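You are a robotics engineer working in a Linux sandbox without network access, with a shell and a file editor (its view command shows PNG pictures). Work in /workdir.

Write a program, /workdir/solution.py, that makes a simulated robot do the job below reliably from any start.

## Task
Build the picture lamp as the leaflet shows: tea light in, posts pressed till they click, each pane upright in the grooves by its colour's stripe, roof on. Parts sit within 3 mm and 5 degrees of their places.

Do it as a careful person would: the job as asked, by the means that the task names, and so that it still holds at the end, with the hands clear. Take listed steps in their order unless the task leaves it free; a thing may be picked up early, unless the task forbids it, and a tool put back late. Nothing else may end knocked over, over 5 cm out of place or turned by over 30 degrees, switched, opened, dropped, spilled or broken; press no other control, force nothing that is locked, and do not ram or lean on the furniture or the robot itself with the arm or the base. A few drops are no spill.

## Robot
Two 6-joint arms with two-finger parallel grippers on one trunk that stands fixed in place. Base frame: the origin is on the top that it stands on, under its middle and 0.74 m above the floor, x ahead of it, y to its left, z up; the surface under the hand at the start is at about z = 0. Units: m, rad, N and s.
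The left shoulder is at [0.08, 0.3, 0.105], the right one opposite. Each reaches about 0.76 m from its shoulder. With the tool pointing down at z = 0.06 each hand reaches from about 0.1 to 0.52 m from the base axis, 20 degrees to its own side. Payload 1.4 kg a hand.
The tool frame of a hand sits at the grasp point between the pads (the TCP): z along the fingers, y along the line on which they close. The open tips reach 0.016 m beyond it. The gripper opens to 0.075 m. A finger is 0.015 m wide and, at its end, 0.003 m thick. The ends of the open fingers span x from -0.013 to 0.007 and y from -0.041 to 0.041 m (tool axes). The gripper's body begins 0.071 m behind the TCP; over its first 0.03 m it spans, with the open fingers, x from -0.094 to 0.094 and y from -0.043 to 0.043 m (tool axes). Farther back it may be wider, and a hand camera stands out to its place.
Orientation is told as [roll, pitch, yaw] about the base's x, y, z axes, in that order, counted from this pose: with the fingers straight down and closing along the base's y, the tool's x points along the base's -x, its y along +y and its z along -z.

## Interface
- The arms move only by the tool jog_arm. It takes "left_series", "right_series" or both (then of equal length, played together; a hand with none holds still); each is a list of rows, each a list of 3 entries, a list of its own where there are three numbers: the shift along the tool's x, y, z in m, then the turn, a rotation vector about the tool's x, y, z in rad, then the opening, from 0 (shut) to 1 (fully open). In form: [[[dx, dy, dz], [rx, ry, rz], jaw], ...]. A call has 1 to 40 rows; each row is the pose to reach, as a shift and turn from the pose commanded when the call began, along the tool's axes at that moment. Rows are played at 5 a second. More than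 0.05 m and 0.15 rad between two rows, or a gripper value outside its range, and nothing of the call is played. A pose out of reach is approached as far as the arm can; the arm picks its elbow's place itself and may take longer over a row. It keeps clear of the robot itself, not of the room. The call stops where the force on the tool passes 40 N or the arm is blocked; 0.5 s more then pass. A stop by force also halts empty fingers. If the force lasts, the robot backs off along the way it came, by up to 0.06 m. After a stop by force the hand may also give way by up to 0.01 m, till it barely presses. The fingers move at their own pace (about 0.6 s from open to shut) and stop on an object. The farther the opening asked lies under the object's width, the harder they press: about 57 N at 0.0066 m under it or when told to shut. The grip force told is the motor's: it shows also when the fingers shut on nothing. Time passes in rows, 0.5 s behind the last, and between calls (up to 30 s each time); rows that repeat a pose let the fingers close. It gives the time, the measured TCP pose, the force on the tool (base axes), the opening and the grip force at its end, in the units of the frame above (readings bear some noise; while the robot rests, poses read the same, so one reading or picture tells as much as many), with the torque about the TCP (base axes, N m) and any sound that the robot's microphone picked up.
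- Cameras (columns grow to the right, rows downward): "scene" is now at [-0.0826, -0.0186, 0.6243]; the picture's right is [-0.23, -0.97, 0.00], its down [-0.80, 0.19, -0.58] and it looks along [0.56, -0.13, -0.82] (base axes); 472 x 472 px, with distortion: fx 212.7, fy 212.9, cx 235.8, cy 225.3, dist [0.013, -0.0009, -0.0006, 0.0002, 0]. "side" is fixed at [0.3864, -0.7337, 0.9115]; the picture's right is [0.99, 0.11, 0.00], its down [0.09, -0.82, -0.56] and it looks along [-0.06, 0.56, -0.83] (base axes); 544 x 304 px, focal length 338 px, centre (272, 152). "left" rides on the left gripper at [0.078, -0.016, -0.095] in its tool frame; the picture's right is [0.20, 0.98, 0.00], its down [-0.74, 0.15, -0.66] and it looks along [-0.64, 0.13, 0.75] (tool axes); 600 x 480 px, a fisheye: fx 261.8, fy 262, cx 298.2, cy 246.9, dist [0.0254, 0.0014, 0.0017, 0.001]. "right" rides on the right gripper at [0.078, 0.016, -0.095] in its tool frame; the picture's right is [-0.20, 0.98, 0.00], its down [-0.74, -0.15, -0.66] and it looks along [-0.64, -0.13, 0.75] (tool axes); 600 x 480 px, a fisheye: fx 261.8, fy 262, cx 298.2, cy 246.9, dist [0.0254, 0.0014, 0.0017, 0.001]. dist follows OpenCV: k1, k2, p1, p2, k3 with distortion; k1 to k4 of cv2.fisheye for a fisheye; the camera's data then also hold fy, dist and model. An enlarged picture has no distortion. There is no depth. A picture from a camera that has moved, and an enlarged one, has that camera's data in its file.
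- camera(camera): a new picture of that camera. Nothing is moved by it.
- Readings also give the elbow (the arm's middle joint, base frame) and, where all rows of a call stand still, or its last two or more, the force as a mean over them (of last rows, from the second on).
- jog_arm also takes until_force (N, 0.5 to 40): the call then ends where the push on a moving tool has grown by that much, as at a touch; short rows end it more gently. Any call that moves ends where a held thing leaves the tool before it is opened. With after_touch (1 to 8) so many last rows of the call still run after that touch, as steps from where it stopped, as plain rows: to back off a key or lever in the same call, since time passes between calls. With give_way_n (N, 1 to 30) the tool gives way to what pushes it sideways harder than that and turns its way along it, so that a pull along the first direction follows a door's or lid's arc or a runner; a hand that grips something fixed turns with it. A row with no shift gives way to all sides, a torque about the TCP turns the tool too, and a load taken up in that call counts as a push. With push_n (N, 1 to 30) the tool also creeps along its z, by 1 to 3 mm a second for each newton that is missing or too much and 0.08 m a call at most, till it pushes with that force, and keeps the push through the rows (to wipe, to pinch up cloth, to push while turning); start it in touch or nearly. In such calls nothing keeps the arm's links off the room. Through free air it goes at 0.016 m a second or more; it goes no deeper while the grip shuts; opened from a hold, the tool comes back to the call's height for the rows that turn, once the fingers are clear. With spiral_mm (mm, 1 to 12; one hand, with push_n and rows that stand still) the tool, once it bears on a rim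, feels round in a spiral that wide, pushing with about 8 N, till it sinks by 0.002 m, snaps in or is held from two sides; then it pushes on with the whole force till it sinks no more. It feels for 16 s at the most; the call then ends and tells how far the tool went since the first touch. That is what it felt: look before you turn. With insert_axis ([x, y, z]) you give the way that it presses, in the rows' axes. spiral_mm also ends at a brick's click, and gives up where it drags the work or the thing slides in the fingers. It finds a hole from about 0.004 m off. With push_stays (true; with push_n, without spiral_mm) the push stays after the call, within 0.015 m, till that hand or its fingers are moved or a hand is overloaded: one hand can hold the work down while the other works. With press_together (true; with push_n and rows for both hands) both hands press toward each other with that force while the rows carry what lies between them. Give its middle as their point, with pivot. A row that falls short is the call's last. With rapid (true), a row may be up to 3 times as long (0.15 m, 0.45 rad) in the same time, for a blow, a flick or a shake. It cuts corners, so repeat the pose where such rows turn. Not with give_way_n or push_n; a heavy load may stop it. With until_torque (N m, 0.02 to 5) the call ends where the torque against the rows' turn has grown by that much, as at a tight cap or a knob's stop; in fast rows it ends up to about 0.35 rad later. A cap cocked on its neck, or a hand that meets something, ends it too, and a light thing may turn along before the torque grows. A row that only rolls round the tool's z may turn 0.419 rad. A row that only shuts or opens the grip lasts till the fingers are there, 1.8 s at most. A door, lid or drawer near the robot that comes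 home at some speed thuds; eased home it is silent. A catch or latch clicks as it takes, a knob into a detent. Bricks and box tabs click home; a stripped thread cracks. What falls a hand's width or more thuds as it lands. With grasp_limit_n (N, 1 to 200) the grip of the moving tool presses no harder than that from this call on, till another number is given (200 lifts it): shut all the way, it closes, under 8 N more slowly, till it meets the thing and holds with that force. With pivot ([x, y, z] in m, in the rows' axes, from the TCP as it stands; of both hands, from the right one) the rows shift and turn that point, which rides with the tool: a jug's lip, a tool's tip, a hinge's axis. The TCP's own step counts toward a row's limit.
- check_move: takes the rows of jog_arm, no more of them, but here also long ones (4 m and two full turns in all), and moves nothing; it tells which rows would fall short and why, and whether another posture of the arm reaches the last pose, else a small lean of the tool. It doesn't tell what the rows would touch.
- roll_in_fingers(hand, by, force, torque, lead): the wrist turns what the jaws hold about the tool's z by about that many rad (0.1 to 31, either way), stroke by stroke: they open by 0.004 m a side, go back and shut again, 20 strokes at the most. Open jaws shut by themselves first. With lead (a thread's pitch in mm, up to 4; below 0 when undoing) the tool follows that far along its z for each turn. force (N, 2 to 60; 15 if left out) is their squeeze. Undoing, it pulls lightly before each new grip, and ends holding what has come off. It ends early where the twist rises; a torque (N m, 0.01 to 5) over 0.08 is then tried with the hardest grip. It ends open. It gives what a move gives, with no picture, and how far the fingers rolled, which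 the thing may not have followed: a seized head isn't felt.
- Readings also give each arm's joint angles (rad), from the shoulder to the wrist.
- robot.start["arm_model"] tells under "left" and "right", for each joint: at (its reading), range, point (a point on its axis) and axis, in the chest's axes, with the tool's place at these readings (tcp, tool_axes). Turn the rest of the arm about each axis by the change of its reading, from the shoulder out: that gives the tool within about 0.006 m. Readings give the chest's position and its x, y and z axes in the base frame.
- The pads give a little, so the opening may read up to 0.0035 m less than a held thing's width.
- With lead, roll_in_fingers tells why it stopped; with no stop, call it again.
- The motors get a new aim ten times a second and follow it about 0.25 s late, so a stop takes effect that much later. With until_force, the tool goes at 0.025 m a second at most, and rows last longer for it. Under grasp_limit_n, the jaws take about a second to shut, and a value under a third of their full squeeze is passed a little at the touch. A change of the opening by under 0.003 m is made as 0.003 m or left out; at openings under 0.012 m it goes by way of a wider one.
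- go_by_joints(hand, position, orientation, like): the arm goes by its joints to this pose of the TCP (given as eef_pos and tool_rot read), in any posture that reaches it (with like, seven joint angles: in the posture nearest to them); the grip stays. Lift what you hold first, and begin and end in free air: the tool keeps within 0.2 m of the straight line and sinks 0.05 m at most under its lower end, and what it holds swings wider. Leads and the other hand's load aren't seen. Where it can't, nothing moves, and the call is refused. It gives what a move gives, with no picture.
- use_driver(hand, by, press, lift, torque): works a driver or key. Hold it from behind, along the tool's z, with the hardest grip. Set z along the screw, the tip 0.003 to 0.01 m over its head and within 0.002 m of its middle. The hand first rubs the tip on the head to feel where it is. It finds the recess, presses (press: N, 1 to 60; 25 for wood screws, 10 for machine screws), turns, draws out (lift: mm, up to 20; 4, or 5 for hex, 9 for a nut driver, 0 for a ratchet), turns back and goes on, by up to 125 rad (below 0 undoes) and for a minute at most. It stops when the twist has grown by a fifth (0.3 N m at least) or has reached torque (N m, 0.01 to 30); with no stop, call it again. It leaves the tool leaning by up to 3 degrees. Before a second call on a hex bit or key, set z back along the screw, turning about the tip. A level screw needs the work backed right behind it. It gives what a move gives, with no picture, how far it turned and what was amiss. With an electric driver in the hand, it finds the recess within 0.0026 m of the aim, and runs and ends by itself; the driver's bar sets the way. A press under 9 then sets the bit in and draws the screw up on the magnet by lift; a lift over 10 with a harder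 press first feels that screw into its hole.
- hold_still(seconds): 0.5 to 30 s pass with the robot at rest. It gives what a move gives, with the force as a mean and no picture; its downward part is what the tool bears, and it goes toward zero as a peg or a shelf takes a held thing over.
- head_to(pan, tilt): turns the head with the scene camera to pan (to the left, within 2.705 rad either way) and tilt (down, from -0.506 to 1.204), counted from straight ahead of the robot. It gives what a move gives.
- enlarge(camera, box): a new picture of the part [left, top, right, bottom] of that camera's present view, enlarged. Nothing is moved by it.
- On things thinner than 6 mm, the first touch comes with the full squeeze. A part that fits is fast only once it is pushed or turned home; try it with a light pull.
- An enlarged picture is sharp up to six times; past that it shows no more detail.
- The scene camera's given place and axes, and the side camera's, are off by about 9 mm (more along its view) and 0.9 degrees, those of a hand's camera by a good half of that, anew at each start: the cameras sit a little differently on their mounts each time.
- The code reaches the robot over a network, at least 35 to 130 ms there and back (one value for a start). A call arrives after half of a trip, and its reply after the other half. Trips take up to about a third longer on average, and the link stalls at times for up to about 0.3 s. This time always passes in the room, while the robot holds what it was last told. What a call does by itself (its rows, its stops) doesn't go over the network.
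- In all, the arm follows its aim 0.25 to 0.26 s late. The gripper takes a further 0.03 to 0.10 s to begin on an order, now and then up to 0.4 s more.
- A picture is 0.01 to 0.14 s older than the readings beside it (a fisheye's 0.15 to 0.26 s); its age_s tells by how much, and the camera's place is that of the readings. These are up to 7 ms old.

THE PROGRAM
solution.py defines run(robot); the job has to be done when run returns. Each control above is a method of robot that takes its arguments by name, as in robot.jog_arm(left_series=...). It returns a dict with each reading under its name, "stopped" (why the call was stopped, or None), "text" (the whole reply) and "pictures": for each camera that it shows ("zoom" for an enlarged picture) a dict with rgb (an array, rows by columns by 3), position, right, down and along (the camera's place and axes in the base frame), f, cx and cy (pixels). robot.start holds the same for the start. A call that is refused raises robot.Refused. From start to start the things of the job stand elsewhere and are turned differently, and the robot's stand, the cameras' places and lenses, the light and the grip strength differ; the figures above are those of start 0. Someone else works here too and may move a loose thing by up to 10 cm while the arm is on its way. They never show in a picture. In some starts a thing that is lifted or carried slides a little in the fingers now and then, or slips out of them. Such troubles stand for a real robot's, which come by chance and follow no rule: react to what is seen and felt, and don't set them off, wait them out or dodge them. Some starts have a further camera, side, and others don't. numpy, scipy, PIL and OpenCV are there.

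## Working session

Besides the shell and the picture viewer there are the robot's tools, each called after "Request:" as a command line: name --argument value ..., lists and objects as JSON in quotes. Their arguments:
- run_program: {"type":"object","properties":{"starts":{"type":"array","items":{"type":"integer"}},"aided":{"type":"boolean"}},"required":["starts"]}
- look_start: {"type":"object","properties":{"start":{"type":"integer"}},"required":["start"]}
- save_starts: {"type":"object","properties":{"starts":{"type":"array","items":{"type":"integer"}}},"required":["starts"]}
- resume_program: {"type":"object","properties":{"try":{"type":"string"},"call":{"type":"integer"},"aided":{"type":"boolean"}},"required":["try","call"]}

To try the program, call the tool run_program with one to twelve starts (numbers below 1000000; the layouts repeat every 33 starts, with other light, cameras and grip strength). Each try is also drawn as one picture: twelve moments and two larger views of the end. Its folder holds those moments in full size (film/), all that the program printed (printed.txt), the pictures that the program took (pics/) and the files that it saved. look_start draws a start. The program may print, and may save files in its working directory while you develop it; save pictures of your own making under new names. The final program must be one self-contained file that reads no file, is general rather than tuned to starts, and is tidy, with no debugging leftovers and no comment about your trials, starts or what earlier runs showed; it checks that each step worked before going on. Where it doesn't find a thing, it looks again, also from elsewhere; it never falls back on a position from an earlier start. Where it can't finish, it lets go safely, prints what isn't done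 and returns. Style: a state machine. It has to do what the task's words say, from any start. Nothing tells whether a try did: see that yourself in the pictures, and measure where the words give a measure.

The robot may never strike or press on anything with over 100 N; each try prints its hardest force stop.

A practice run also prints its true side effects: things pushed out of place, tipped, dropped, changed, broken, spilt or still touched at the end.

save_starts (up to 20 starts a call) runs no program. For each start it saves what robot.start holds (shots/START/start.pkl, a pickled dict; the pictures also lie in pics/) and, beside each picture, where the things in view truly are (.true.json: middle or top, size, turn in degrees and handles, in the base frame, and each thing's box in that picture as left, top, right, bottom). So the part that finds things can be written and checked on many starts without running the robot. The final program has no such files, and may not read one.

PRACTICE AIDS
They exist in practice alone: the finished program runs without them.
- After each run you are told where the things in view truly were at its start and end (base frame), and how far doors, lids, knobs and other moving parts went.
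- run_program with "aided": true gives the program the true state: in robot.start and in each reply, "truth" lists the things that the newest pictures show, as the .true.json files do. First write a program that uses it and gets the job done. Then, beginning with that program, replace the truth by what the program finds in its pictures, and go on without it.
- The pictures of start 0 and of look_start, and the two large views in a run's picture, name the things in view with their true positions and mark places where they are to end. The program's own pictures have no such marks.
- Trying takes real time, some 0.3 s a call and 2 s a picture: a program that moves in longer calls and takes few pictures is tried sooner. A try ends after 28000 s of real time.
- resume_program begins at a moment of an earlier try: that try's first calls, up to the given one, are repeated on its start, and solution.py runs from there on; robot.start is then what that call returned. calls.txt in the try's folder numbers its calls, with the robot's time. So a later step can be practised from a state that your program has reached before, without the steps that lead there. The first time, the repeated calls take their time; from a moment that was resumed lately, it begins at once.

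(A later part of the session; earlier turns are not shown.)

```bash
cd /workdir && cat src/a_geometry.py src/b_shapes.py src/c_parts.py
```

```text
"""Builds the picture lamp: tea light, four posts, four panes, roof.

The head camera finds the parts. Each hand camera then measures them by fitting edge models, which
also tells how far the hand truly is from its readings. A planner picks the arm and the grasp, the
part in the fingers is lined up by sight, and the last millimetre is found by feel.
"""
import itertools

import cv2
import numpy as np
from scipy.spatial.transform import Rotation

MM = 0.001
UP = np.array([0.0, 0.0, 1.0])
SIDES = ("left", "right")


# ---------------------------------------------------------------- poses

def rot(vector):
    return Rotation.from_rotvec(vector).as_matrix()


def rotvec(R):
    return Rotation.from_matrix(R).as_rotvec()


def rx(a):
    c, s = np.cos(a), np.sin(a)
    return np.array([[1, 0, 0], [0, c, -s], [0, s, c]])


def ry(a):
    c, s = np.cos(a), np.sin(a)
    return np.array([[c, 0, s], [0, 1, 0], [-s, 0, c]])


def rz(a):
    c, s = np.cos(a), np.sin(a)
    return np.array([[c, -s, 0], [s, c, 0], [0, 0, 1]])


def pose(position=(0, 0, 0), R=None):
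    T = np.eye(4)
    T[:3, 3] = position
    if R is not None:
        T[:3, :3] = R
    return T


def inv(T):
    return pose(-T[:3, :3].T @ T[:3, 3], T[:3, :3].T)


def apply(T, points):
    return np.asarray(points, float) @ T[:3, :3].T + T[:3, 3]


def shifted(T, shift):
    return pose(T[:3, 3] + shift, T[:3, :3])


def twist(x, centre):
    """The motion that turns by x[3:] about centre and then shifts by x[:3]."""
    R = rot(x[3:])
    return pose(centre - R @ centre + x[:3], R)


def gap(A, B):
    """Shift and rotation vector, in the outer axes, that take pose A to pose B."""
    return np.append(B[:3, 3] - A[:3, 3], rotvec(B[:3, :3] @ A[:3, :3].T))


def heading(T):
    return np.arctan2(T[1, 0] - T[0, 1], T[0, 0] + T[1, 1])


def levelled(T):
    """The pose of a thing that stands on the table, nearest to T."""
    return pose([T[0, 3], T[1, 3], 0.0], rz(heading(T)))


def lean_of(T):
    return np.arccos(np.clip(T[2, 2], -1, 1))


def norm(v):
    return np.linalg.norm(v, axis=-1)


def unit(v):
    return v / (norm(v)[..., None] + 1e-12)


def corners(low, high):
    return np.array(list(itertools.product(*zip(low, high))), float)


# ---------------------------------------------------------------- kinematics
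# Joints, the same for both arms: yaw, shoulder, elbow, wrist pitch, wrist lean, roll.

DOWN = np.diag([-1.0, 1.0, -1.0])
SHOULDER = {"left": np.array([0.06, 0.3, 0.105]), "right": np.array([0.06, -0.3, 0.105])}
SHOULDER_AHEAD, UPPER_ARM, FOREARM, FOREARM_BEND, WRIST = 0.02, 0.264, 0.25224, 0.2402, 0.0739
WRIST_TO_TCP = np.array([0.044, 0.0, 0.1663])
JOINT_LOW = np.array([-1.9, -1.0, 0.5, -1.536, -1.536, -2.059])
JOINT_HIGH = np.array([1.9, 2.0, 3.0, 1.536, 1.536, 2.059])


def links(side, q):
    """Shoulder, elbow, the pose of the wrist's link and the pose of the tool."""
    Z = rz(q[0])
    shoulder = SHOULDER[side] + Z[:, 0] * SHOULDER_AHEAD
    elbow = shoulder + (Z @ ry(q[1]))[:, 2] * UPPER_ARM
    wrist = pose(elbow + (Z @ ry(q[1] + q[2] - FOREARM_BEND))[:, 2] * FOREARM, Z @ ry(q[1] + q[2] + q[3]))
    R = wrist[:3, :3] @ rx(q[4]) @ rz(q[5])
    return shoulder, elbow, wrist, pose(wrist[:3, 3] + wrist[:3, 2] * WRIST + R @ WRIST_TO_TCP, R)


def forward(side, q):
    return links(side, q)[3]


def joints(side, T):
    """The joint angles for a tool pose; beyond reach, those of the stretched arm."""
    hub = T[:3, 3] - T[:3, :3] @ WRIST_TO_TCP - SHOULDER[side]
    yaw = np.arctan2(hub[1], hub[0])
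    M = rz(-yaw) @ T[:3, :3]
    pitch = (np.arctan2(M[0, 2], M[2, 2]) + np.pi / 2) % (2 * np.pi) - np.pi / 2
    x = np.hypot(hub[0], hub[1]) - SHOULDER_AHEAD - WRIST * np.sin(pitch)
    z = hub[2] - WRIST * np.cos(pitch)
    cosine = np.clip((x * x + z * z - UPPER_ARM ** 2 - FOREARM ** 2) / (2 * UPPER_ARM * FOREARM), -1, 1)
    bend = np.arccos(cosine)
    lift = np.arctan2(x, z) - np.arctan2(FOREARM * np.sin(bend), UPPER_ARM + FOREARM * cosine)
    elbow = bend + FOREARM_BEND
    return np.array([yaw, lift, elbow, pitch - lift - elbow,
                     np.arcsin(np.clip(-M[1, 2], -1, 1)), np.arctan2(M[1, 0], M[1, 1])])


def slack(q):
    """How far the joint nearest to its end is from it."""
    return np.minimum(q - JOINT_LOW, JOINT_HIGH - q).min()
# ---------------------------------------------------------------- colours

LIGHT, DARK, RED, GREEN, BLUE, YELLOW, WOOD, BROWN, BRASS, FLAME = range(10)
PANE_COLOURS = {RED: "red", GREEN: "green", BLUE: "blue", YELLOW: "yellow"}
# Per material: the range of its brightness (the table's is 1), its tint as (R-G, G-B) / (R+G+B),
# the range of that tint's strength, and how far a tint may stray.
MATERIALS = {
    LIGHT: ((0.55, 1.6), (0.0, 0.0), (0, 1), 0.022),
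    DARK: ((0.0, 0.42), (0.0, -0.005), (0, 1), 0.03),
    RED: ((0.12, 0.7), (0.40, 0.0), (0.55, 1.3), 0.04),
    GREEN: ((0.12, 0.65), (-0.2, 0.17), (0.45, 1.4), 0.04),
    BLUE: ((0.15, 0.75), (-0.1, -0.23), (0.5, 1.4), 0.04),
    YELLOW: ((0.3, 1.0), (0.07, 0.29), (0.65, 1.25), 0.028),
    WOOD: ((0.42, 1.0), (0.06, 0.09), (0.75, 1.4), 0.018),
    BROWN: ((0.06, 0.5), (0.125, 0.07), (0.5, 1.4), 0.025),
    BRASS: ((0.08, 0.6), (0.11, 0.27), (0.65, 1.3), 0.035),
    FLAME: ((0.55, 1.2), (0.12, 0.18), (0.7, 1.35), 0.022),
}
LEVELS, BRIGHTEST = 64, 1.6


def colour_table():
    """For each colour, how likely each material is to show it."""
    steps = ((np.arange(LEVELS, dtype=np.float32) + 0.5) / LEVELS) ** 2 * BRIGHTEST
    r, g, b = (c.ravel() for c in np.meshgrid(steps, steps, steps, indexing="ij"))
    level = (r + g + b) / 3
    tint = np.stack([r - g, g - b], 1) / (3 * level + 0.06)[:, None]
    table = np.zeros((len(level), len(MATERIALS)), np.float32)
    for material, (levels, middle, strengths, spread) in MATERIALS.items():
        middle = np.array(middle)
        strength = np.clip(tint @ middle / (middle @ middle + 1e-9), *strengths)
        stray = norm(tint - strength[:, None] * middle) / (spread + 0.002 / (level + 0.03))
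        shade = (level - np.clip(level, *levels)) / 0.05
        table[:, material] = np.exp(-0.5 * (stray ** 2 + shade ** 2))
    return table / (0.05 + np.maximum(table.sum(1, keepdims=True), table.max(1, keepdims=True)))


COLOUR_TABLE = colour_table()


def colour_index(rgb):
    steps = np.minimum(np.sqrt(np.maximum(rgb, 0) / BRIGHTEST) * LEVELS, LEVELS - 1).astype(np.int32)
    return (steps[..., 0] * LEVELS + steps[..., 1]) * LEVELS + steps[..., 2]


# ---------------------------------------------------------------- shapes

def oblong(x0, x1, y0, y1, z):
    return np.array([[x0, y0, z], [x1, y0, z], [x1, y1, z], [x0, y1, z]]) * MM


def square(half, z):
    return oblong(-half, half, -half, half, z)


def circle(radius, z, count=36):
    a = np.arange(count) * 2 * np.pi / count
    return np.stack([radius * np.cos(a), radius * np.sin(a), np.full(count, z)], 1) * MM


QUARTERS = [rz(k * np.pi / 2) for k in range(4)]
SMOOTH, CREASE, OUTLINE = range(3)


class Shape:
    """A rigid part made of convex solids, with points sampled along its edges and over its faces."""

    def __init__(self, pitch):
        self.pitch = pitch * MM
        self.solids, self.edge_rows, self.face_rows, self.vertices = [], [], [], []

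    def edge(self, a, b, n1, n2, outward, material, kind):
        count = max(1, round(norm(b - a) / self.pitch))
        for t in (np.arange(count) + 0.5) / count:
            self.edge_rows.append([*(a + (b - a) * t), *unit(b - a), *n1, *n2, *unit(outward), material, kind])

    def face(self, loop, normal, material):
        """Spreads points over a convex polygon, as many as its area calls for."""
        middle, rng = loop.mean(0), np.random.default_rng(len(self.face_rows))
        for a, b in zip(loop, np.roll(loop, -1, 0)):
            area = norm(np.cross(a - middle, b - middle)) / 2
            for _ in range(int(area / (2.5 * self.pitch) ** 2 + rng.random())):
                weights = rng.dirichlet([1.3, 1, 1])
                self.face_rows.append([*(weights @ [middle, a, b]), *normal, material])

    def solid(self, lower, upper, material, sides=CREASE, rims=CREASE, top=True):
        """A convex solid between two loops that run anticlockwise about the way from lower to upper."""
        count = len(lower)
        walls = [np.array([lower[i], lower[(i + 1) % count], upper[(i + 1) % count], upper[i]])
                 for i in range(count)]
        loops = walls + [lower[::-1], upper]
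        normals = [unit(np.cross(loop, np.roll(loop, -1, 0)).sum(0)) for loop in loops]
        self.solids.append((np.array([[*n, -n @ loop.mean(0)] for n, loop in zip(normals, loops)]), material))
        self.vertices += [*lower, *upper]
        for loop, normal in list(zip(loops, normals))[:None if top else -1]:
            self.face(loop, normal, material)
        for wall, n, before in zip(walls, normals, np.roll(normals[:count], 1, 0)):
            self.edge(wall[0], wall[3], n, before, n + before, material, sides)
            self.edge(wall[0], wall[1], n, normals[-2], n + normals[-2], material, rims)
            self.edge(wall[3], wall[2], n, normals[-1], n + normals[-1], material, rims)

    def mark(self, loop, material, kind=OUTLINE, inside=True):
        """A flat loop, seen from the side on which it runs anticlockwise, with the material inside or outside."""
        normal = unit(np.cross(loop, np.roll(loop, -1, 0)).sum(0))
        for a, b in zip(loop, np.roll(loop, -1, 0)):
            self.edge(a, b, normal, normal, np.cross(b - a, normal) * (1 if inside else -1), material, kind)

    def done(self):
        """Drops the points that are buried in the part itself, and packs the rest into arrays."""
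        edges, faces = np.array(self.edge_rows), np.array(self.face_rows)
        for planes, material in self.solids:
            def buried(points):
                return (points @ planes[:, :3].T + planes[:, 3]).max(1) < 0.05 * MM
            edges = edges[~(buried(edges[:, :3] + edges[:, 12:15] * 0.15 * MM) & (edges[:, 15] == material)
                            & (norm(edges[:, 6:9] - edges[:, 9:12]) > 0))]
            faces = faces[~buried(faces[:, :3] + faces[:, 3:6] * 0.15 * MM)]
        self.edges, self.faces = edges, faces
        self.planes = np.vstack([planes for planes, _ in self.solids])
        self.materials = np.array([material for _, material in self.solids])
        self.first_plane = np.cumsum([0] + [len(planes) for planes, _ in self.solids[:-1]])
        self.low, self.high = np.min(self.vertices, 0), np.max(self.vertices, 0)
        self.box = corners(self.low, self.high)
        return self

    def hides(self, points, eye, material=None):
        """Which points this part, or its solids of one material, hides from the eye; all in the part's frame."""
        reach = norm(self.high - self.low) / 2
        middle, rays = (self.low + self.high) / 2, eye - points
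        along = np.clip(((middle - points) * rays).sum(1) / (rays ** 2).sum(1), 0, 1)
        near = norm(points + rays * along[:, None] - middle) < reach
        hidden = np.zeros(len(points), bool)
        if near.any():
            start = points[near] @ self.planes[:, :3].T + self.planes[:, 3]
            rate = rays[near] @ self.planes[:, :3].T + 1e-12
            cross = -start / rate
            enter = np.maximum.reduceat(np.where(rate < 0, cross, 0), self.first_plane, 1)
            leave = np.minimum.reduceat(np.where(rate > 0, cross, 1), self.first_plane, 1)
            counted = (self.materials == material) | (material is None)
            hidden[near] = ((np.maximum(enter, 0) < np.minimum(leave, 1)) & counted).any(1)
        return hidden
# ---------------------------------------------------------------- the parts (measures in mm)

DECK, RING_TOP, SOCKET = 19.0, 25.0, 48.0
POST_LENGTH, PEG, POST_HALF = 110.0, 10.0, 8.0
PANE_HALF, PANE_THICK, PANE_HEIGHT = 43.5, 3.0, 98.0
LIGHT_RADIUS, LIGHT_HEIGHT = 19.0, 20.0
ROOF_HEIGHT, KNOB_RADIUS, KNOB_FOOT, ROOF_SEAT = 56.0, 10.0, 36.0, 8.0
POST_SLOTS, PANE_SLOTS, SLOT_FLOOR = (-67.5, -22.5, 22.5, 67.5), (-63.0, -21.0, 21.0, 63.0), 5.0


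def base_shape(colours):
    """The base, with stripes of these colours on its sides +x, +y, -x and -y."""
    shape = Shape(3)
    shape.solid(square(70, 0), square(70, DECK), DARK)
    for R, colour in zip(QUARTERS, colours):
        shape.solid(oblong(56, 67.1, -33.1, 33.1, DECK) @ R.T, oblong(56, 67.1, -33.1, 33.1, DECK + 0.6) @ R.T,
                    colour, SMOOTH, SMOOTH)
        shape.mark((square(5.4, DECK) + [SOCKET * MM, SOCKET * MM, 0]) @ R.T, DARK, CREASE)
    shape.mark(circle(24.1, RING_TOP), BRASS, CREASE)
    shape.mark(circle(19.8, RING_TOP), BRASS, CREASE, inside=False)
    return shape.done()


def post_shape():
    shape = Shape(2.5)
    neck = POST_LENGTH - 6
    shape.solid(square(5, 0), square(5, PEG), BROWN)
    shape.solid(square(4, PEG), square(4, POST_LENGTH), BROWN, SMOOTH, SMOOTH)
    for R in QUARTERS:
        foot, shoulder = (oblong(2.1, POST_HALF, 2.1, POST_HALF, z) @ R.T for z in (PEG, neck))
        shape.solid(foot, shoulder, BROWN)
        shape.solid(shoulder, oblong(3.4, 6.9, 3.4, 6.9, POST_LENGTH) @ R.T, BROWN)
    return shape.done()


def pane_shape(colour):
    shape = Shape(2.5)
    w, t = PANE_HALF, PANE_THICK / 2
    shape.solid(oblong(-w, w, -t, t, 0), oblong(-w, w, -t, t, PANE_HEIGHT), colour, SMOOTH, SMOOTH)
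    shape.face_rows = [row for row in shape.face_rows if abs(row[0]) > 34 * MM or abs(row[2] - 49 * MM) > 40 * MM]
    for R in QUARTERS[::2]:
        window = np.array([[-34, -t, 9], [34, -t, 9], [34, -t, 89], [-34, -t, 89]]) * MM
        shape.mark(window @ R.T, colour, inside=False)
    return shape.done()


def light_shape():
    shape = Shape(1.5)
    shape.solid(circle(LIGHT_RADIUS, 0), circle(LIGHT_RADIUS, LIGHT_HEIGHT), LIGHT, SMOOTH, SMOOTH)
    for (r0, z0), (r1, z1) in itertools.pairwise([(2.5, 20), (4.2, 25), (3.2, 30), (0.4, 36)]):
        shape.solid(circle(r0, z0, 12), circle(r1, z1, 12), FLAME, SMOOTH, SMOOTH)
    return shape.done()


def roof_shape():
    shape = Shape(3)
    shape.solid(square(61, 0), square(61, 10), BROWN)
    shape.solid(square(66, 10), square(66, 14), BROWN)
    shape.solid(square(66, 14), square(14, KNOB_FOOT), BROWN)
    shape.pitch = 1.5 * MM
    shape.solid(circle(KNOB_RADIUS, KNOB_FOOT, 24), circle(KNOB_RADIUS, ROOF_HEIGHT, 24), BRASS, SMOOTH, SMOOTH)
    return shape.done()


def block_shape(half_x, half_y, height):
    shape = Shape(3.5)
    shape.solid(*(oblong(-half_x, half_x, -half_y, half_y, z) for z in (0, height)), WOOD)
    return shape.done()


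def finger_shape(sign):
    """One finger in the tool frame, with the jaws shut; sign tells on which side of y it lies."""
    shape = Shape(2)
    sections = [(-60, -66, 7, 28), (-5, -20, 7, 5.5), (16, -3, 7, 2)]
    loops = [oblong(x0, x1, *sorted((0, sign * thick)), z) for z, x0, x1, thick in sections]
    for lower, upper in itertools.pairwise(loops):
        shape.solid(lower, upper, DARK, SMOOTH, SMOOTH)
    return shape.done()


def palm_shape():
    shape = Shape(20)
    shape.solid(oblong(-94, 8, -48, 48, -85), oblong(-94, 8, -48, 48, -58), DARK)
    return shape.done()


POST, TEA_LIGHT, ROOF, PALM = post_shape(), light_shape(), roof_shape(), palm_shape()
PANES = {colour: pane_shape(colour) for colour in PANE_COLOURS}
POST_HOLDER, PANE_HOLDER = block_shape(95, 30, 30), block_shape(55, 80, 24)
FINGERS = {sign: finger_shape(sign) for sign in (-1, 1)}
```

```bash
cd /workdir && cat src/d_vision.py
```

```text
# ---------------------------------------------------------------- pictures
# A "body" is a pair: a shape and its pose.

class Lens:
    """A camera's projection and its place as the readings give it."""

    def __init__(self, data):
        U, _, V = np.linalg.svd(np.array([data["right"], data["down"], data["along"]], float).T)
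        self.T = pose(data["position"], U @ V)
        self.focal = np.array([data["f"], data.get("fy") or data["f"]])
        self.centre = np.array([data["cx"], data["cy"]]) - 0.5
        self.size = np.array(data["rgb"].shape[1::-1])
        self.model, self.dist = data.get("model"), data.get("dist")

    def pixels(self, points):
        """Where points, given in the camera's axes, fall in the picture."""
        k, xy = self.dist, points[..., :2]
        if self.model == "fisheye":
            radius = norm(xy) + 1e-12
            a = np.arctan2(radius, points[..., 2])
            xy = xy * (a * (1 + k[0] * a ** 2 + k[1] * a ** 4 + k[2] * a ** 6 + k[3] * a ** 8) / radius)[..., None]
        else:
            xy = xy / np.maximum(points[..., 2:], 1e-3)
            if k is not None:
                r2 = np.minimum((xy ** 2).sum(-1, keepdims=True), 4)
                xy = xy * (1 + k[0] * r2 + k[1] * r2 ** 2)
        return xy * self.focal + self.centre

    def contains(self, uv, border=2):
        inside = ((uv >= border) & (uv <= self.size - 1 - border)).all(-1)
        return inside & (norm(uv - self.centre) < 0.48 * self.size[0]) if self.model == "fisheye" else inside


def table_colour(rgb):
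    """The colour of the grey table, which fills most of a wide picture."""
    pixels = cv2.blur(rgb, (5, 5))[::4, ::4].reshape(-1, 3).astype(np.float32) + 1
    level = pixels.mean(1)
    pixels = pixels[(np.ptp(pixels, axis=1) < 0.25 * level) & (level > 0.55 * np.percentile(level, 90))]
    return np.median(pixels / pixels.mean(1, keepdims=True), 0) * np.percentile(pixels.mean(1), 60)


class Picture(Lens):
    """A picture with its colours measured against the table's."""

    def __init__(self, data, white):
        super().__init__(data)
        self.rgb = cv2.GaussianBlur(data["rgb"].astype(np.float32), (0, 0), 0.7) / white.astype(np.float32)
        self.index = colour_index(cv2.GaussianBlur(self.rgb, (0, 0), 0.7))

    def likeness(self, points, materials):
        """How well the pixels at points (camera axes) match the materials, and which are in the picture."""
        uv = self.pixels(points)
        inside = self.contains(uv, 0)
        u, v = np.moveaxis(np.where(inside[..., None], uv + 0.5, 0).astype(np.int32), -1, 0)
        return COLOUR_TABLE[self.index[v, u], materials], inside


def hidden(points, eye, bodies, material=None):
    points = points + unit(eye - points) * 0.6 * MM
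    result = np.zeros(len(points), bool)
    for shape, T in bodies:
        back = inv(T)
        result[~result] = shape.hides(apply(back, points[~result]), apply(back, eye), material)
    return result


class Edges:
    """The edge points of some bodies that can be seen from an eye."""

    def __init__(self, bodies, eye, screens=()):
        rows = []
        for number, (shape, T) in enumerate(bodies):
            e = shape.edges
            view = apply(inv(T), eye) - e[:, :3]
            first, second = (e[:, 6:9] * view).sum(1) > 0, (e[:, 9:12] * view).sum(1) > 0
            outline = (first != second) | (first & (e[:, 16] == OUTLINE))
            keep = outline | (first & second & (e[:, 16] == CREASE))
            e, R = e[keep], T[:3, :3]
            rows.append(np.column_stack([apply(T, e[:, :3]), e[:, 3:6] @ R.T, e[:, 12:15] @ R.T, e[:, 15],
                                         outline[keep], np.full(len(e), number)]))
        rows = np.vstack(rows)
        across = unit(np.cross(rows[:, 3:6], eye - rows[:, :3]))
        across *= np.sign((across * rows[:, 6:9]).sum(1))[:, None]
        keep = ~hidden(rows[:, :3] + across * 0.1 * MM, eye, bodies)
        for side in (-1, 1):
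            keep[keep] = ~hidden((rows[:, :3] + side * across * 0.8 * MM)[keep], eye, screens)
        rows, self.across = rows[keep], across[keep]
        self.points, self.along = rows[:, :3], rows[:, 3:6]
        self.material, self.outline, self.body = rows[:, 9].astype(int), rows[:, 10] > 0, rows[:, 11].astype(int)


def face_points(bodies, eye, screens=()):
    """The points on the bodies' faces that can be seen from an eye, and their materials."""
    points, materials = [], []
    for shape, T in bodies:
        f = shape.faces
        f = f[(unit(apply(inv(T), eye) - f[:, :3]) * f[:, 3:6]).sum(1) > 0.15]
        points.append(apply(T, f[:, :3]))
        materials.append(f[:, 6].astype(int))
    points, materials = np.vstack(points), np.concatenate(materials)
    keep = ~hidden(points, eye, [*bodies, *screens])
    return points[keep], materials[keep]


def find_edges(picture, to_camera, edges, reach):
    """Seeks each edge point within reach pixels across its edge.

    Gives the pixels found, the unit normals there, which points are in the picture and which were found.
    """
    uv, along, across = (picture.pixels(apply(to_camera, edges.points + step * 0.1 * MM))
                         for step in (0, edges.along, edges.across))
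    along = unit(along - uv)
    normal = np.stack([along[:, 1], -along[:, 0]], 1)
    normal *= np.sign((normal * (across - uv)).sum(1))[:, None]
    steps = np.arange(-reach - 2.5, reach + 2.6, 0.5)
    profile = 0
    for aside in (-1.5, 0, 1.5):
        at = (uv[:, None] + normal[:, None] * steps[:, None] + along[:, None] * aside).astype(np.float32)
        profile = profile + cv2.remap(picture.rgb, at, None, cv2.INTER_LINEAR, borderMode=cv2.BORDER_REPLICATE) / 3
    like = COLOUR_TABLE[colour_index(profile), edges.material[:, None]]
    contrast = norm(profile[:, 7:-3] - profile[:, 3:-7])
    strength = contrast / (0.25 + profile[:, 5:-5].mean(2))
    inner, outer, steps = like[:, :-10], like[:, 10:], steps[5:-5]
    fitting = np.where(edges.outline[:, None], (inner + 0.03) * (1.25 - outer), np.maximum(inner, outer) + 0.03)
    peak = np.zeros_like(contrast, bool)
    peak[:, 1:-1] = (contrast[:, 1:-1] >= contrast[:, :-2]) & (contrast[:, 1:-1] > contrast[:, 2:])
    score = peak * (strength > 0.04) * np.minimum(strength, 0.5) * fitting * np.exp(-0.7 * (steps / reach) ** 2)
    row, best = np.arange(len(uv)), np.clip(score.argmax(1), 1, len(steps) - 2)
    a, b, c = (contrast[row, best + k] for k in (-1, 0, 1))
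    offset = steps[best] + np.clip(0.25 * (a - c) / np.minimum(a - 2 * b + c, -1e-9), -0.25, 0.25)
    inside = picture.contains(uv, 4)
    return uv + normal * offset[:, None], normal, inside, inside & (score[row, best] > 0.005)


class Fit:
    """Fits bodies that move as one to pictures taken from one place.

    spread: how far the bodies may be expected to be off, as shifts along and turns about the given axes.
    Results: motion (takes the bodies to where they are seen), centre and information (of a twist about
    that centre), support (the share of the outline that was found; also per body, as shares and counts).
    """

    def __init__(self, pictures, camera, bodies, spread, screens=(), reaches=(16, 10, 6, 3, 2), axes=np.eye(3),
                 centre=None):
        self.motion, self.information = np.eye(4), np.zeros((6, 6))
        self.support, self.count = 0.0, 0
        self.shares, self.counts = np.zeros(len(bodies)), np.zeros(len(bodies))
        if centre is None:
            centre = np.mean([apply(T, shape.box).mean(0) for shape, T in bodies], 0)
        prior = np.kron(np.eye(2), axes).T / np.asarray(spread, float)[:, None]
        x, back = np.zeros(6), inv(camera)
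        self.centre = centre
        for reach in reaches:
            start = twist(x, centre)
            edges = Edges([(shape, start @ T) for shape, T in bodies], camera[:3, 3], screens)
            if len(edges.points) < 8:
                return
            found = [find_edges(picture, back, edges, reach) for picture in pictures]
            points = apply(inv(start), edges.points)

            def misses(x):
                seen = apply(back @ twist(x, centre), points)
                return np.concatenate([((picture.pixels(seen) - uv) * normal).sum(1)
                                       for picture, (uv, normal, _, _) in zip(pictures, found)])

            inside, good = (np.concatenate([f[k] for f in found]) for k in (2, 3))
            J = np.stack([misses(x + step) - misses(x) for step in np.eye(6) * 1e-5], 1) / 1e-5
            for scale in np.geomspace(reach / 2, max(reach / 6, 0.45), 5):
                miss = misses(x)
                weight = good / (1 + (miss / scale) ** 2) ** 2 / (3 * scale) ** 2
                self.information = J.T @ (J * weight[:, None])
                x = x - np.linalg.solve(self.information + prior.T @ prior,
                                        J.T @ (weight * miss) + prior.T @ prior @ x)
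        self.motion, self.centre = twist(x, centre), centre + x[:3]
        body = np.tile(edges.body, len(pictures))
        judged = inside & np.tile(edges.outline, len(pictures))
        hits = judged & good & (np.abs(misses(x)) < 1.0)
        self.counts = np.bincount(body[judged], minlength=len(bodies))
        self.shares = np.bincount(body[hits], minlength=len(bodies)) / np.maximum(self.counts, 1)
        self.count, self.support = int(judged.sum()), hits.sum() / max(judged.sum(), 1)


class Pattern:
    """What colours to expect where on and around some bodies, each material weighing about the same."""

    def __init__(self, bodies, eye, screens=(), margin=3 * MM, most=260):
        points, materials = face_points(bodies, eye, screens)
        edges = Edges(bodies, eye, screens)
        groups = []
        for material in np.unique(np.append(materials, edges.material[edges.outline])):
            on, rim = points[materials == material], edges.outline & (edges.material == material)
            within, around = (edges.points[rim] + edges.across[rim] * step for step in (-1.2 * MM, margin))
            within, around = (at[hidden(eye + (at - eye) * 3, eye, bodies, material) == covered]
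                              for at, covered in ((within, True), (around, False)))
            groups.append((np.vstack([on, within[~hidden(within + unit(eye - within) * 5 * MM, eye, bodies)]]),
                           material, 1))
            if material != LIGHT:
                groups.append((around, material, -1))
        groups = [group for group in groups if len(group[0])]
        shares = np.array([len(group[0]) for group in groups]) ** 0.5
        rows = [np.zeros((0, 5))]
        for (points, material, sign), share in zip(groups, shares / max(shares.sum(), 1)):
            points = points[np.unique(np.linspace(0, len(points) - 1, int(most * share) + 1).astype(int))]
            rows.append(np.column_stack([points, np.full((len(points), 2), [material, sign * share / len(points)])]))
        rows = np.vstack(rows)
        self.points, self.material, self.weight = rows[:, :3], rows[:, 3].astype(int), rows[:, 4]

    def scores(self, picture, camera, shifts):
        """From 0 to 1, how well the picture shows the pattern at each of the shifts."""
        back = inv(camera)
        points = (apply(back, self.points)[None] + (shifts @ back[:3, :3].T)[:, None]).astype(np.float32)
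        like, inside = picture.likeness(points, self.material)
        return np.where(inside, np.where(self.weight > 0, like, 1 - like), 0.4) @ np.abs(self.weight)


def grid(radius, step, axes=np.eye(3)):
    ticks = np.arange(-round(radius / step), round(radius / step) + 1) * step
    shifts = np.array([[x, y, 0] for x in ticks for y in ticks])
    return shifts[norm(shifts) <= radius + step / 2] @ axes.T


def sweep(picture, camera, bodies, centre, radius, step, turns=(0,), screens=()):
    """Slides and turns bodies over the table; gives the motion that fits the picture best, and its score."""
    shifts, best = grid(radius, step), (np.eye(4), -1)
    for turn in turns:
        turned = twist(np.array([0, 0, 0, 0, 0, turn]), centre)
        pattern = Pattern([(shape, turned @ T) for shape, T in bodies], camera[:3, 3], screens, max(step, 2.5 * MM))
        scores = pattern.scores(picture, camera, shifts) - 0.01 * (norm(shifts) / radius) ** 2
        if scores.max() > best[1]:
            best = shifted(turned, shifts[scores.argmax()]), scores.max()
    return best
```

```bash
cd /workdir && cat dev/build.py dev/vis.py dev/meas.py dev/mo.py dev/kin.py dev/t.py dev/show.py; cat solution.py; cat shots/0/pics/*scene*.true.json 2>/dev/null | head -80; ls shots/0 shots/0/pics
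```

```text
import glob,sys
src='\n\n'.join(open(f).read().rstrip()+'\n' for f in sorted(glob.glob('/workdir/src/*.py')))
open('/workdir/dev/lamp.py','w').write(src)
if len(sys.argv)>1:
    extra='' if sys.argv[1]=='final' else ''.join('\n\n'+open(f).read() for f in sys.argv[1:])
    open('/workdir/solution.py','w').write(src+extra)
import os; os.environ['OMP_NUM_THREADS']='1'; os.environ['OPENBLAS_NUM_THREADS']='1'
import sys,pickle,glob,time,json; sys.path.insert(0,'/workdir/dev')
from lamp import *
from mont import mont
np.set_printoptions(precision=4,suppress=True,linewidth=200)
def load(run): return pickle.load(open(sorted(glob.glob(f'/workdir/runs/{run}*'))[-1]+'/log.pkl','rb'))
def draw(pic,cam,bodies,screens=(),sc=1.0,crop=False,gamma=0.8,text=''):
    im=(np.clip(pic.rgb/1.3,0,1)**gamma*255).astype('u1')[:,:,::-1]
    im=cv2.resize(im,None,fx=sc,fy=sc,interpolation=cv2.INTER_CUBIC)
    if bodies:
        e=Edges(bodies,cam[:3,3],screens)
        uv=(pic.pixels(apply(inv(cam),e.points))+0.5)*sc-0.5
        for p,o in zip(np.clip(uv,-1e4,1e4),e.outline): cv2.circle(im,(int(p[0]*16),int(p[1]*16)),10,(255,0,255) if o else (255,255,0),-1,cv2.LINE_AA,4)
        if crop and len(uv):
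            lo=np.maximum(uv.min(0)-20,0).astype(int);hi=(uv.max(0)+20).astype(int); im=im[lo[1]:hi[1],lo[0]:hi[0]].copy()
    if text: cv2.putText(im,text,(4,14),0,0.45,(0,0,255),1)
    return im
def save(ims,c=3,name='a'): cv2.imwrite(f'/workdir/out/{name}.png',mont(ims,c))
def P(l): return Picture(l['pic'],table_colour(l['pic']['rgb']))
def planar(x,y,deg,z=0): return pose([x,y,z],rz(np.radians(deg)))
def moved(M,bodies): return [(s,M@T) for s,T in bodies]
from vis import *
from scipy.spatial import cKDTree
def measure(builder,par,free,views,reaches=(6,4,3,2,2),spread=(.01,.01,.01,.06,.06,.06),pri=3.0):
    """views: list of [picture,camera,pose,screens]; poses updated in place"""
    par=dict(par)
    for reach in reaches:
        S=builder(par); dS=[]
        for k in free:
            for h in (1e-3,-1e-3):
                S2=builder({**par,k:par[k]+h})
                if S2.edges.shape==S.edges.shape: break
            dS.append((S2.edges[:,:3]-S.edges[:,:3])/h)
        tree=cKDTree(S.edges[:,:3]); n=len(free); rows=[];rhs=[]
        for v,(pic,cam,T,scr) in enumerate(views):
            e=Edges([(S,T)],cam[:3,3],scr); uv,nr,ins,good=find_edges(pic,inv(cam),e,reach)
            idx=tree.query(apply(inv(T),e.points))[1]
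            m=lambda X:((pic.pixels(apply(inv(cam),X))-uv)*nr).sum(1)
            r=m(e.points); J=np.zeros((len(r),n+6*len(views)))
            for j,d in enumerate(dS): J[:,j]=(m(e.points+d[idx]@T[:3,:3].T*1e-2)-r)/1e-2
            for j in range(6): J[:,n+6*v+j]=(m(apply(twist(np.eye(6)[j]*1e-5,T[:3,3]),e.points))-r)/1e-5
            rows.append(J[good]);rhs.append(r[good])
        J=np.vstack(rows);r=np.concatenate(rhs); x=np.zeros(J.shape[1])
        Pm=np.diag(np.concatenate([np.full(n,pri),np.tile(spread,len(views))])**-2.)
        for sc in np.geomspace(reach/2,max(reach/5,0.4),6):
            w=1/(1+((r+J@x)/sc)**2)**2
            x=-np.linalg.solve(J.T@(J*w[:,None])+Pm,J.T@(w*r))
        for k,d in zip(free,x): par[k]+=d
        for v,view in enumerate(views): view[2]=twist(x[n+6*v:n+6*v+6],view[2][:3,3])@view[2]
    res=np.abs(r+J@x)
    print('med',np.median(res).round(2),'in1',(res<1).mean().round(2),{k:round(float(par[k]),2) for k in free})
    return par
def start(l,S,T,reaches=(24,16,10,6,4),radius=0.03):
    p=P(l); M,s=sweep(p,p.T,[(S,T)],T[:3,3],radius,0.002,np.radians([-6,-3,0,3,6]))
    f=Fit([p],p.T,[(S,M@T)],[0.01]*3+[0.05]*3,reaches=reaches); print(round(s,2),round(f.support,2),end=' | ')
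    return [p,p.T,f.motion@M@T,()]
import pickle
from kin import *
import cv2
np.set_printoptions(precision=4,suppress=True,linewidth=200)
class Cam:
    def __init__(s,p):
        s.p=p; s.rgb=p.get('rgb')
        R=np.array([p['right'],p['down'],p['along']],float).T
        U,_,V=np.linalg.svd(R)
        s.T=pose(p['position'],U@V)
        s.f=np.array([p['f'],p.get('fy',p['f'])]); s.c=np.array([p['cx'],p['cy']])
        s.model=p.get('model'); s.k=p.get('dist')
    def pix(s,P):
        P=np.asarray(P,float)
        if s.model=='fisheye':
            r=np.hypot(P[...,0],P[...,1])+1e-12; t=np.arctan2(r,P[...,2]); k=s.k
            d=t*(1+k[0]*t**2+k[1]*t**4+k[2]*t**6+k[3]*t**8)
            xy=P[...,:2]*(d/r)[...,None]
        else:
            xy=P[...,:2]/P[...,2:]
            if s.model=='radial':
                k=s.k; x,y=xy[...,0],xy[...,1]; r=x*x+y*y; g=1+k[0]*r+k[1]*r*r+k[4]*r**3
                xy=np.stack([x*g+2*k[2]*x*y+k[3]*(r+2*x*x),y*g+k[2]*(r+2*y*y)+2*k[3]*x*y],-1)
        return xy*s.f+s.c
    def project(s,P): return s.pix(apply(inv(s.T),P))
class Rig:
    def __init__(s,robot):
        s.robot=robot; s.r=robot.start
        s.cmd={a:read_pose(s.r,a) for a in ('left','right')}
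        s.jaw={a:min(1,s.r[a+'_opening']/0.075) for a in s.cmd}
        s.lens={}; s.mount={}
        pics=robot.start['pictures']
        for a in ('left','right','scene'):
            if a not in pics: pics[a]=robot.camera(camera=a)['pictures'][a]
            s.lens[a]=Cam(pics[a])
        for a in s.cmd: s.mount[a]=inv(s.cmd[a])@s.lens[a].T
        s.log=[]
    def read(s,a): return read_pose(s.r,a)
    def rows(s,a,Ts,jaw=None,**kw):
        if jaw is not None: s.jaw[a]=jaw
        for i in range(0,len(Ts),40):
            rows=[]
            for T in Ts[i:i+40]:
                D=inv(s.cmd[a])@T
                rows.append([D[:3,3].tolist(),rotvec(D[:3,:3]).tolist(),float(s.jaw[a])])
            s.r=s.robot.jog_arm(**{a+'_series':rows},**kw)
            s.cmd[a]=T
            bad=s.r['stopped'] or any('out of reach' in k for k in s.r)
            if bad:
                print('STOP',s.r['stopped'],[(k,v) for k,v in s.r.items() if 'out of reach' in k]); s.cmd[a]=s.read(a); break
        return s.r
    def goto(s,a,T,step=0.04,**kw):
        q0,q1=ik(a,s.cmd[a]),ik(a,T)
        assert margin(q1)>0,(q1,margin(q1))
        n=1
        while True:
            Ts=[fk(a,q0+(q1-q0)*k/n) for k in range(n+1)]
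            if all(np.linalg.norm(B[:3,3]-A[:3,3])<step and np.linalg.norm(rotvec(A[:3,:3].T@B[:3,:3]))<step*3.3 for A,B in zip(Ts,Ts[1:])): break
            n+=1
        return s.rows(a,Ts[1:],**kw)
    def line(s,a,T,step=0.03,**kw):
        A=s.cmd[a]; w=rotvec(A[:3,:3].T@T[:3,:3]); d=T[:3,3]-A[:3,3]
        n=int(max(np.linalg.norm(d)/step,np.linalg.norm(w)/step/3.3))+1
        return s.rows(a,[pose(A[:3,3]+d*k/n,A[:3,:3]@rot(w*k/n)) for k in range(1,n+1)],**kw)
    def zoom(s,c,P,tag='',pad=0):
        L=s.lens[c]
        T=L.T if c=='scene' else s.read(c)@s.mount[c]
        uv=L.pix(apply(inv(T),P)); h,w=L.rgb.shape[:2]
        lo=np.clip(uv.min(0)-pad,0,[w-1,h-1]); hi=np.clip(uv.max(0)+pad,0,[w-1,h-1])
        r=s.robot.enlarge(camera=c,box=[int(lo[0]),int(lo[1]),int(hi[0])+1,int(hi[1])+1])
        s.log.append(dict(tag=tag,cam=c,pic=r['pictures']['zoom'],r={k:v for k,v in s.r.items() if k not in('pictures','arm_model')},truth=r.get('truth')))
        return Cam(r['pictures']['zoom'])
    def shot(s,c,tag=''):
        r=s.robot.camera(camera=c)
        s.log.append(dict(tag=tag,cam=c,pic=r['pictures'][c],r={k:v for k,v in s.r.items() if k not in('pictures','arm_model')},truth=r.get('truth')))
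    def save(s): pickle.dump(s.log,open('log.pkl','wb'))
def cube(c,h):
    return np.array(c)+np.array([[x,y,z] for x in(-1,1) for y in(-1,1) for z in(-1,1)])*h
def tool(p,yaw,tilt,roll=0):
    return pose(p,rz(yaw)@ry(-tilt)@DOWN@rz(roll))
def view_pose(rig,a,target,dist,az,el,roll=0,off=0.25):
    """camera at dist from target, looking along azimuth az, el from vertical; ray lies off rad from tool z"""
    R=rz(az)@ry(-(el-off))@DOWN@rz(roll)
    ray=np.array([np.cos(az)*np.sin(el),np.sin(az)*np.sin(el),-np.cos(el)])
    c=np.array(target)-ray*dist
    return pose(c-R@rig.mount[a][:3,3],R)
def things(t):
    return t['things'] if isinstance(t,dict) else t
import numpy as np
from scipy.spatial.transform import Rotation

def rot(v):
    return Rotation.from_rotvec(v).as_matrix()
def rotvec(R):
    return Rotation.from_matrix(R).as_rotvec()
def rx(a):
    c,s=np.cos(a),np.sin(a); return np.array([[1,0,0],[0,c,-s],[0,s,c]])
def ry(a):
    c,s=np.cos(a),np.sin(a); return np.array([[c,0,s],[0,1,0],[-s,0,c]])
def rz(a):
    c,s=np.cos(a),np.sin(a); return np.array([[c,-s,0],[s,c,0],[0,0,1]])
def pose(p=(0,0,0),R=None):
    T=np.eye(4); T[:3,3]=p
    if R is not None: T[:3,:3]=R
    return T
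def inv(T):
    return pose(-T[:3,:3].T@T[:3,3],T[:3,:3].T)
def apply(T,P):
    return np.asarray(P)@T[:3,:3].T+T[:3,3]
DOWN=np.diag([-1.,1,-1])
def read_pose(r,side):
    return pose(r[side+'_eef_pos'],Rotation.from_euler('xyz',r[side+'_tool_rot']).as_matrix()@DOWN)
UPPER,FORE,BEND,WRIST,OFF=0.264,0.25224,0.2402,0.0739,0.02
HAND=np.array([0.0440,0,0.1663])
LO=np.array([-2.58,-1.536,0.035,-1.536,-1.536,-2.059]); HI=np.array([2.58,2.059,3.054,1.536,1.536,2.059])
def shoulder(side): return np.array([0.06,0.3 if side=='left' else -0.3,0.105])
def chain(side,q):
    Z=rz(q[0]); up=np.array([0,0,1.])
    s=shoulder(side)+Z@[OFF,0,0]
    e=s+Z@ry(q[1])@up*UPPER
    w=e+Z@ry(q[1]+q[2]-BEND)@up*FORE
    A=Z@ry(q[1]+q[2]+q[3])
    h=w+A@up*WRIST
    R=A@rx(q[4])@rz(q[5])
    return s,e,w,h,pose(h+R@HAND,R)
def fk(side,q): return chain(side,q)[4]
def ik(side,T):
    R=T[:3,:3]; h=T[:3,3]-R@HAND-shoulder(side)
    yaw=np.arctan2(h[1],h[0]); M=rz(-yaw)@R
    lean=np.arcsin(np.clip(-M[1,2],-1,1)); pitch=np.arctan2(M[0,2],M[2,2])
    if pitch<-np.pi/2: pitch+=2*np.pi
    roll=np.arctan2(M[1,0],M[1,1])
    x=np.hypot(h[0],h[1])-OFF-WRIST*np.sin(pitch); z=h[2]-WRIST*np.cos(pitch)
    c=(x*x+z*z-UPPER**2-FORE**2)/(2*UPPER*FORE)
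    if abs(c)>1: return None
    b=np.arccos(c)
    a=np.arctan2(x,z)-np.arctan2(FORE*np.sin(b),UPPER+FORE*c)
    return np.array([yaw,a,b+BEND,pitch-a-b-BEND,lean,roll])
def margin(q):
    if q is None: return -9
    m=np.minimum(q-LO,HI-q); m[2]=min(m[2],q[2]-BEND-0.25)
    return m.min()
from meas import *
L=load('005')
def light(p):
    s=Shape(1.5)
    s.solid(circle(19,0),circle(19,p['h']),LIGHT,SMOOTH,CREASE)
    for (r0,z0),(r1,z1) in itertools.pairwise([(p['r0'],p['h']),(p['r1'],p['z1']),(p['r2'],p['zt'])]):
        s.solid(circle(r0,z0,12),circle(r1,z1,12),FLAME,SMOOTH,SMOOTH)
    return s.done()
par=dict(h=17,r0=2.7,r1=4.4,z1=23,r2=0.7,zt=35.5)
V=[]
for l in L[9:12]:
    p=P(l); S=light(par); T=planar(0.332,-0.239,0)
    M,s=sweep(p,p.T,[(S,T)],T[:3,3],0.04,0.001); print(s,M[:2,3]); V.append([p,p.T,M@T,()])
par=measure(light,par,list(par),V,reaches=(14,10,8,6,4,3,2),spread=(.01,.01,.01,.03,.03,.03))
ims=[draw(v[0],v[1],[(light(par),v[2])],sc=1,crop=True) for v in V]
# fingers
def fingers(p,o):
    s=Shape(1.5)
    secs=[(-48,p['a0'],p['b0'],p['t0'],p['i0']),(p['zk'],p['a1'],p['b1'],p['t1'],p['i1']),(p['zm'],p['a2'],p['b2'],p['t2'],0),(16,p['a3'],p['b3'],p['t3'],0)]
    for sg in(-1,1):
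        loops=[oblong(x0,x1,*sorted((sg*(o/2+i),sg*(o/2+t))),z) for z,x0,x1,t,i in secs]
        for lo,up in itertools.pairwise(loops): s.solid(lo,up,DARK,SMOOTH,SMOOTH)
    s.done(); e=s.edges
    s.edges=e[(np.abs(e[:,5])>0.3)|(e[:,2]>0.0159)]
    return s
par=dict(a0=-55,b0=7,t0=19.5,i0=0.5,zk=-18,a1=-28,b1=7,t1=6,i1=0,zm=5,a2=-11,b2=7,t2=3,a3=-2,b3=5,t3=1.5)
G=[]
for s in (2,5,14,16,18,26):
    L=load(f'007_start{s}')
    for k in (0,4):
        a=L[k]['cam']; l=L[k]; T=pose(l['r'][a+'_eef_pos'],Rotation.from_euler('xyz',l['r'][a+'_tool_rot']).as_matrix()@DOWN)
        M=np.array([[-.2,.98,0],[-.74,-.15,-.66],[-.64,-.13,.75]]) 
        w=table_colour(L[k+3]['pic']['rgb'])
        cam=inv(T)@Lens(l['pic']).T
        G.append([[(Picture(L[k+j]['pic'],w),L[k+j]['r'][a+'_opening']*1000) for j in range(3)],cam,np.eye(4),a])
free=list(par)
for reach in (20,16,12,8,6,4,3,3,2):
    n=len(free); rows=[];rhs=[]; cache={}
    for v,(pics,cam,T,a) in enumerate(G):
      for pic,o in pics:
        o=round(o*5)/5
        if o not in cache:
            S=fingers(par,o); dS=[]
            for k in free:
                for h in (1e-3,-1e-3):
                    S2=fingers({**par,k:par[k]+h},o)
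                    if S2.edges.shape==S.edges.shape: break
                dS.append((S2.edges[:,:3]-S.edges[:,:3])/h)
            cache[o]=S,dS,cKDTree(S.edges[:,:3])
        S,dS,tree=cache[o]
        e=Edges([(S,T)],cam[:3,3]); uv,nr,ins,good=find_edges(pic,inv(cam),e,reach)
        idx=tree.query(apply(inv(T),e.points))[1]
        good&=~hidden(cam[:3,3]+(e.points+e.across*0.0008-cam[:3,3])*2,cam[:3,3],[(S,T)])
        m=lambda X:((pic.pixels(apply(inv(cam),X))-uv)*nr).sum(1)
        r=m(e.points); J=np.zeros((len(r),n+6*len(G)))
        for j,d in enumerate(dS): J[:,j]=(m(e.points+d[idx]*1e-2)-r)/1e-2
        for j in range(6): J[:,n+6*v+j]=(m(apply(twist(np.eye(6)[j]*1e-5,cam[:3,3]),e.points))-r)/1e-5
        rows.append(J[good]);rhs.append(r[good])
    J=np.vstack(rows);r=np.concatenate(rhs); x=np.zeros(J.shape[1])
    cur=np.concatenate([np.zeros(n)]+[gap(g[1],g[2]@g[1]) for g in G])
    Pm=np.diag(np.concatenate([np.full(n,1.0 if reach<14 else 0.05),np.tile([.003]*3+[.006]*3,len(G))])**-2.)*30
    for sc in np.geomspace(reach/2,max(reach/5,0.5),6):
        w=1/(1+((r+J@x)/sc)**2)**2
        x=-np.linalg.solve(J.T@(J*w[:,None])+Pm,J.T@(w*r)+Pm@cur)
    for k,d in zip(free,x): par[k]+=d
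    for v,g in enumerate(G): g[2]=twist(x[n+6*v:n+6*v+6],g[1][:3,3])@g[2]
res=np.abs(r+J@x); print('med',np.median(res).round(2),(res<1).mean().round(2),{k:round(float(v),2) for k,v in par.items()})
for g in G: print(g[3],(g[2][:3,3]*1000).round(1),(gap(g[1],g[2]@g[1])*1000).round(1))
ims+=[draw(G[i][0][j][0],G[i][1],[(fingers(par,G[i][0][j][1]),G[i][2])],gamma=0.55,crop=True) for i,j in((0,2),(3,1),(4,0))]
save(ims)
import sys,pickle,glob; sys.path.insert(0,'/workdir/dev')
from mont import *
run=sorted(glob.glob(f'/workdir/runs/{sys.argv[1]}*'))[-1]
L=pickle.load(open(run+'/log.pkl','rb'))
if len(sys.argv)==2:
    for i,l in enumerate(L): print(i,l['tag'],l['cam'])
else:
    idx=eval(sys.argv[2]); c=int(sys.argv[3]) if len(sys.argv)>3 else 3
    ims=[]
    for i in idx:
        im=L[i]['pic']['rgb'][:,:,::-1].copy(); cv2.putText(im,f"{i} {L[i]['tag']}",(5,15),0,0.5,(0,0,255),1); ims.append(im)
    cv2.imwrite('/workdir/out/a.png',mont(ims,c))
import sys; sys.path.insert(0,'/workdir/dev')
from mo import *
def run(robot):
    g=Rig(robot); rng=np.random.default_rng(1)
    a='left'; out=open('o.txt','w')
    def rep(tag):
        R=g.read(a); C=g.cmd[a]
        print(tag,g.r['time_s'],((R[:3,3]-T0[:3,3])*1000).round(1),'lag',((C[:3,3]-R[:3,3])*1000).round(1),(1000*rotvec(C[:3,:3]@R[:3,:3].T)).round(0),g.r[a+'_force'],file=out)
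    T0=tool([0.42,0.3,0.2],0,0.5)
    g.goto(a,T0); rep('go')
    for i in range(4):
        g.r=robot.hold_still(seconds=0.5); rep('hold')
    for d in ([1,0,0],[1,0,0],[-1,0,0],[-1,0,0],[0,1,0],[0,-1,0],[0,0,-1],[0,0,-10],[0,0,0]):
        T=g.cmd[a].copy(); T[:3,3]+=np.array(d)/1000
        g.rows(a,[T]); rep(str(d))
        g.r=robot.hold_still(seconds=0.5); rep('  hold')
    for i in range(5):
        g.rows(a,[g.cmd[a]]); rep('same')
    g.rows(a,[g.cmd[a]]*6); rep('same6')
    out.close()
{"time_s": 0.0, "things": [{"name": "picture lamp base", "centre": [0.309, -0.168, 0.013], "size": [0.14, 0.14, 0.025], "yaw": -65.0, "tilt": 0, "foot_top_z": [0.0, 0.025], "box": [223, 204, 280, 254]}, {"name": "electric tea light", "centre": [0.244, -0.367, 0.018], "size": [0.038, 0.038, 0.036], "yaw": 19.0, "tilt": 0, "foot_top_z": [0.0, 0.036], "box": [306, 226, 318, 238]}, {"name": "red picture pane", "centre": [0.505, -0.401, 0.054], "size": [0.087, 0.003, 0.098], "yaw": -81.0, "tilt": 2, "foot_top_z": [0.005, 0.103], "box": [283, 159, 307, 179]}, {"name": "blue picture pane", "centre": [0.425, -0.414, 0.054], "size": [0.087, 0.003, 0.098], "yaw": -81.0, "tilt": 2, "foot_top_z": [0.005, 0.103], "box": [294, 171, 320, 194]}, {"name": "green picture pane", "centre": [0.549, -0.394, 0.054], "size": [0.087, 0.003, 0.098], "yaw": -81.0, "tilt": 2, "foot_top_z": [0.005, 0.103], "box": [278, 151, 301, 173]}, {"name": "yellow picture pane", "centre": [0.466, -0.407, 0.054], "size": [0.087, 0.003, 0.098], "yaw": -81.0, "tilt": 2, "foot_top_z": [0.005, 0.103], "box": [289, 164, 313, 186]}, {"name": "picture lamp roof", "centre": [0.277, 0.114, 0.028], "size": [0.132, 0.132, 0.056], "yaw": -81.0, "tilt": 0, "foot_top_z": [0.0, 0.056], "box": [146, 229, 195, 277]}, {"name": "corner post",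 "centre": [0.115, 0.044, 0.06], "size": [0.016, 0.016, 0.11], "yaw": -52.0, "tilt": 0, "foot_top_z": [0.005, 0.115], "box": [188, 280, 202, 299]}, {"name": "corner post", "centre": [0.142, 0.008, 0.06], "size": [0.016, 0.016, 0.11], "yaw": -52.0, "tilt": 0, "foot_top_z": [0.005, 0.115], "box": [201, 267, 213, 286]}, {"name": "corner post", "centre": [0.17, -0.027, 0.06], "size": [0.016, 0.016, 0.11], "yaw": -52.0, "tilt": 0, "foot_top_z": [0.005, 0.115], "box": [213, 255, 223, 274]}, {"name": "corner post", "centre": [0.197, -0.063, 0.06], "size": [0.016, 0.016, 0.11], "yaw": -52.0, "tilt": 0, "foot_top_z": [0.005, 0.115], "box": [223, 244, 232, 264]}, {"name": "mug", "centre": [0.22, 0.548, 0.048], "size": [0.116, 0.078, 0.095], "yaw": 93.0, "tilt": 0, "foot_top_z": [0.0, 0.095], "handles": [[0.217, 0.602, 0.056]], "box": [-14, 275, 33, 316]}, {"name": "pane holder", "centre": [0.486, -0.404, 0.012], "size": [0.11, 0.16, 0.024], "yaw": -81.0, "tilt": 0, "foot_top_z": [0.0, 0.024], "box": [273, 169, 318, 201]}, {"name": "post holder", "centre": [0.156, -0.01, 0.015], "size": [0.19, 0.06, 0.03], "yaw": -52.0, "tilt": 0, "foot_top_z": [0.0, 0.03], "box": [183, 252, 242, 312]}, {"name": "picture lamp leaflet", "centre": [0.64, -0.06, 0.133], "size": [0.42, 0.193, 0.265], "yaw": -44.0, "tilt": 0, "foot_top_z": [0.0, 0.265], "box": [138, 82, 249, 214]}]}shots/0:
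pics
start.pkl

shots/0/pics:
000_left.json
000_left.png
000_left.true.json
000_right.json
000_right.png
000_right.true.json
000_scene.json
000_scene.png
000_scene.true.json
000_side.json
000_side.png
000_side.true.json
```

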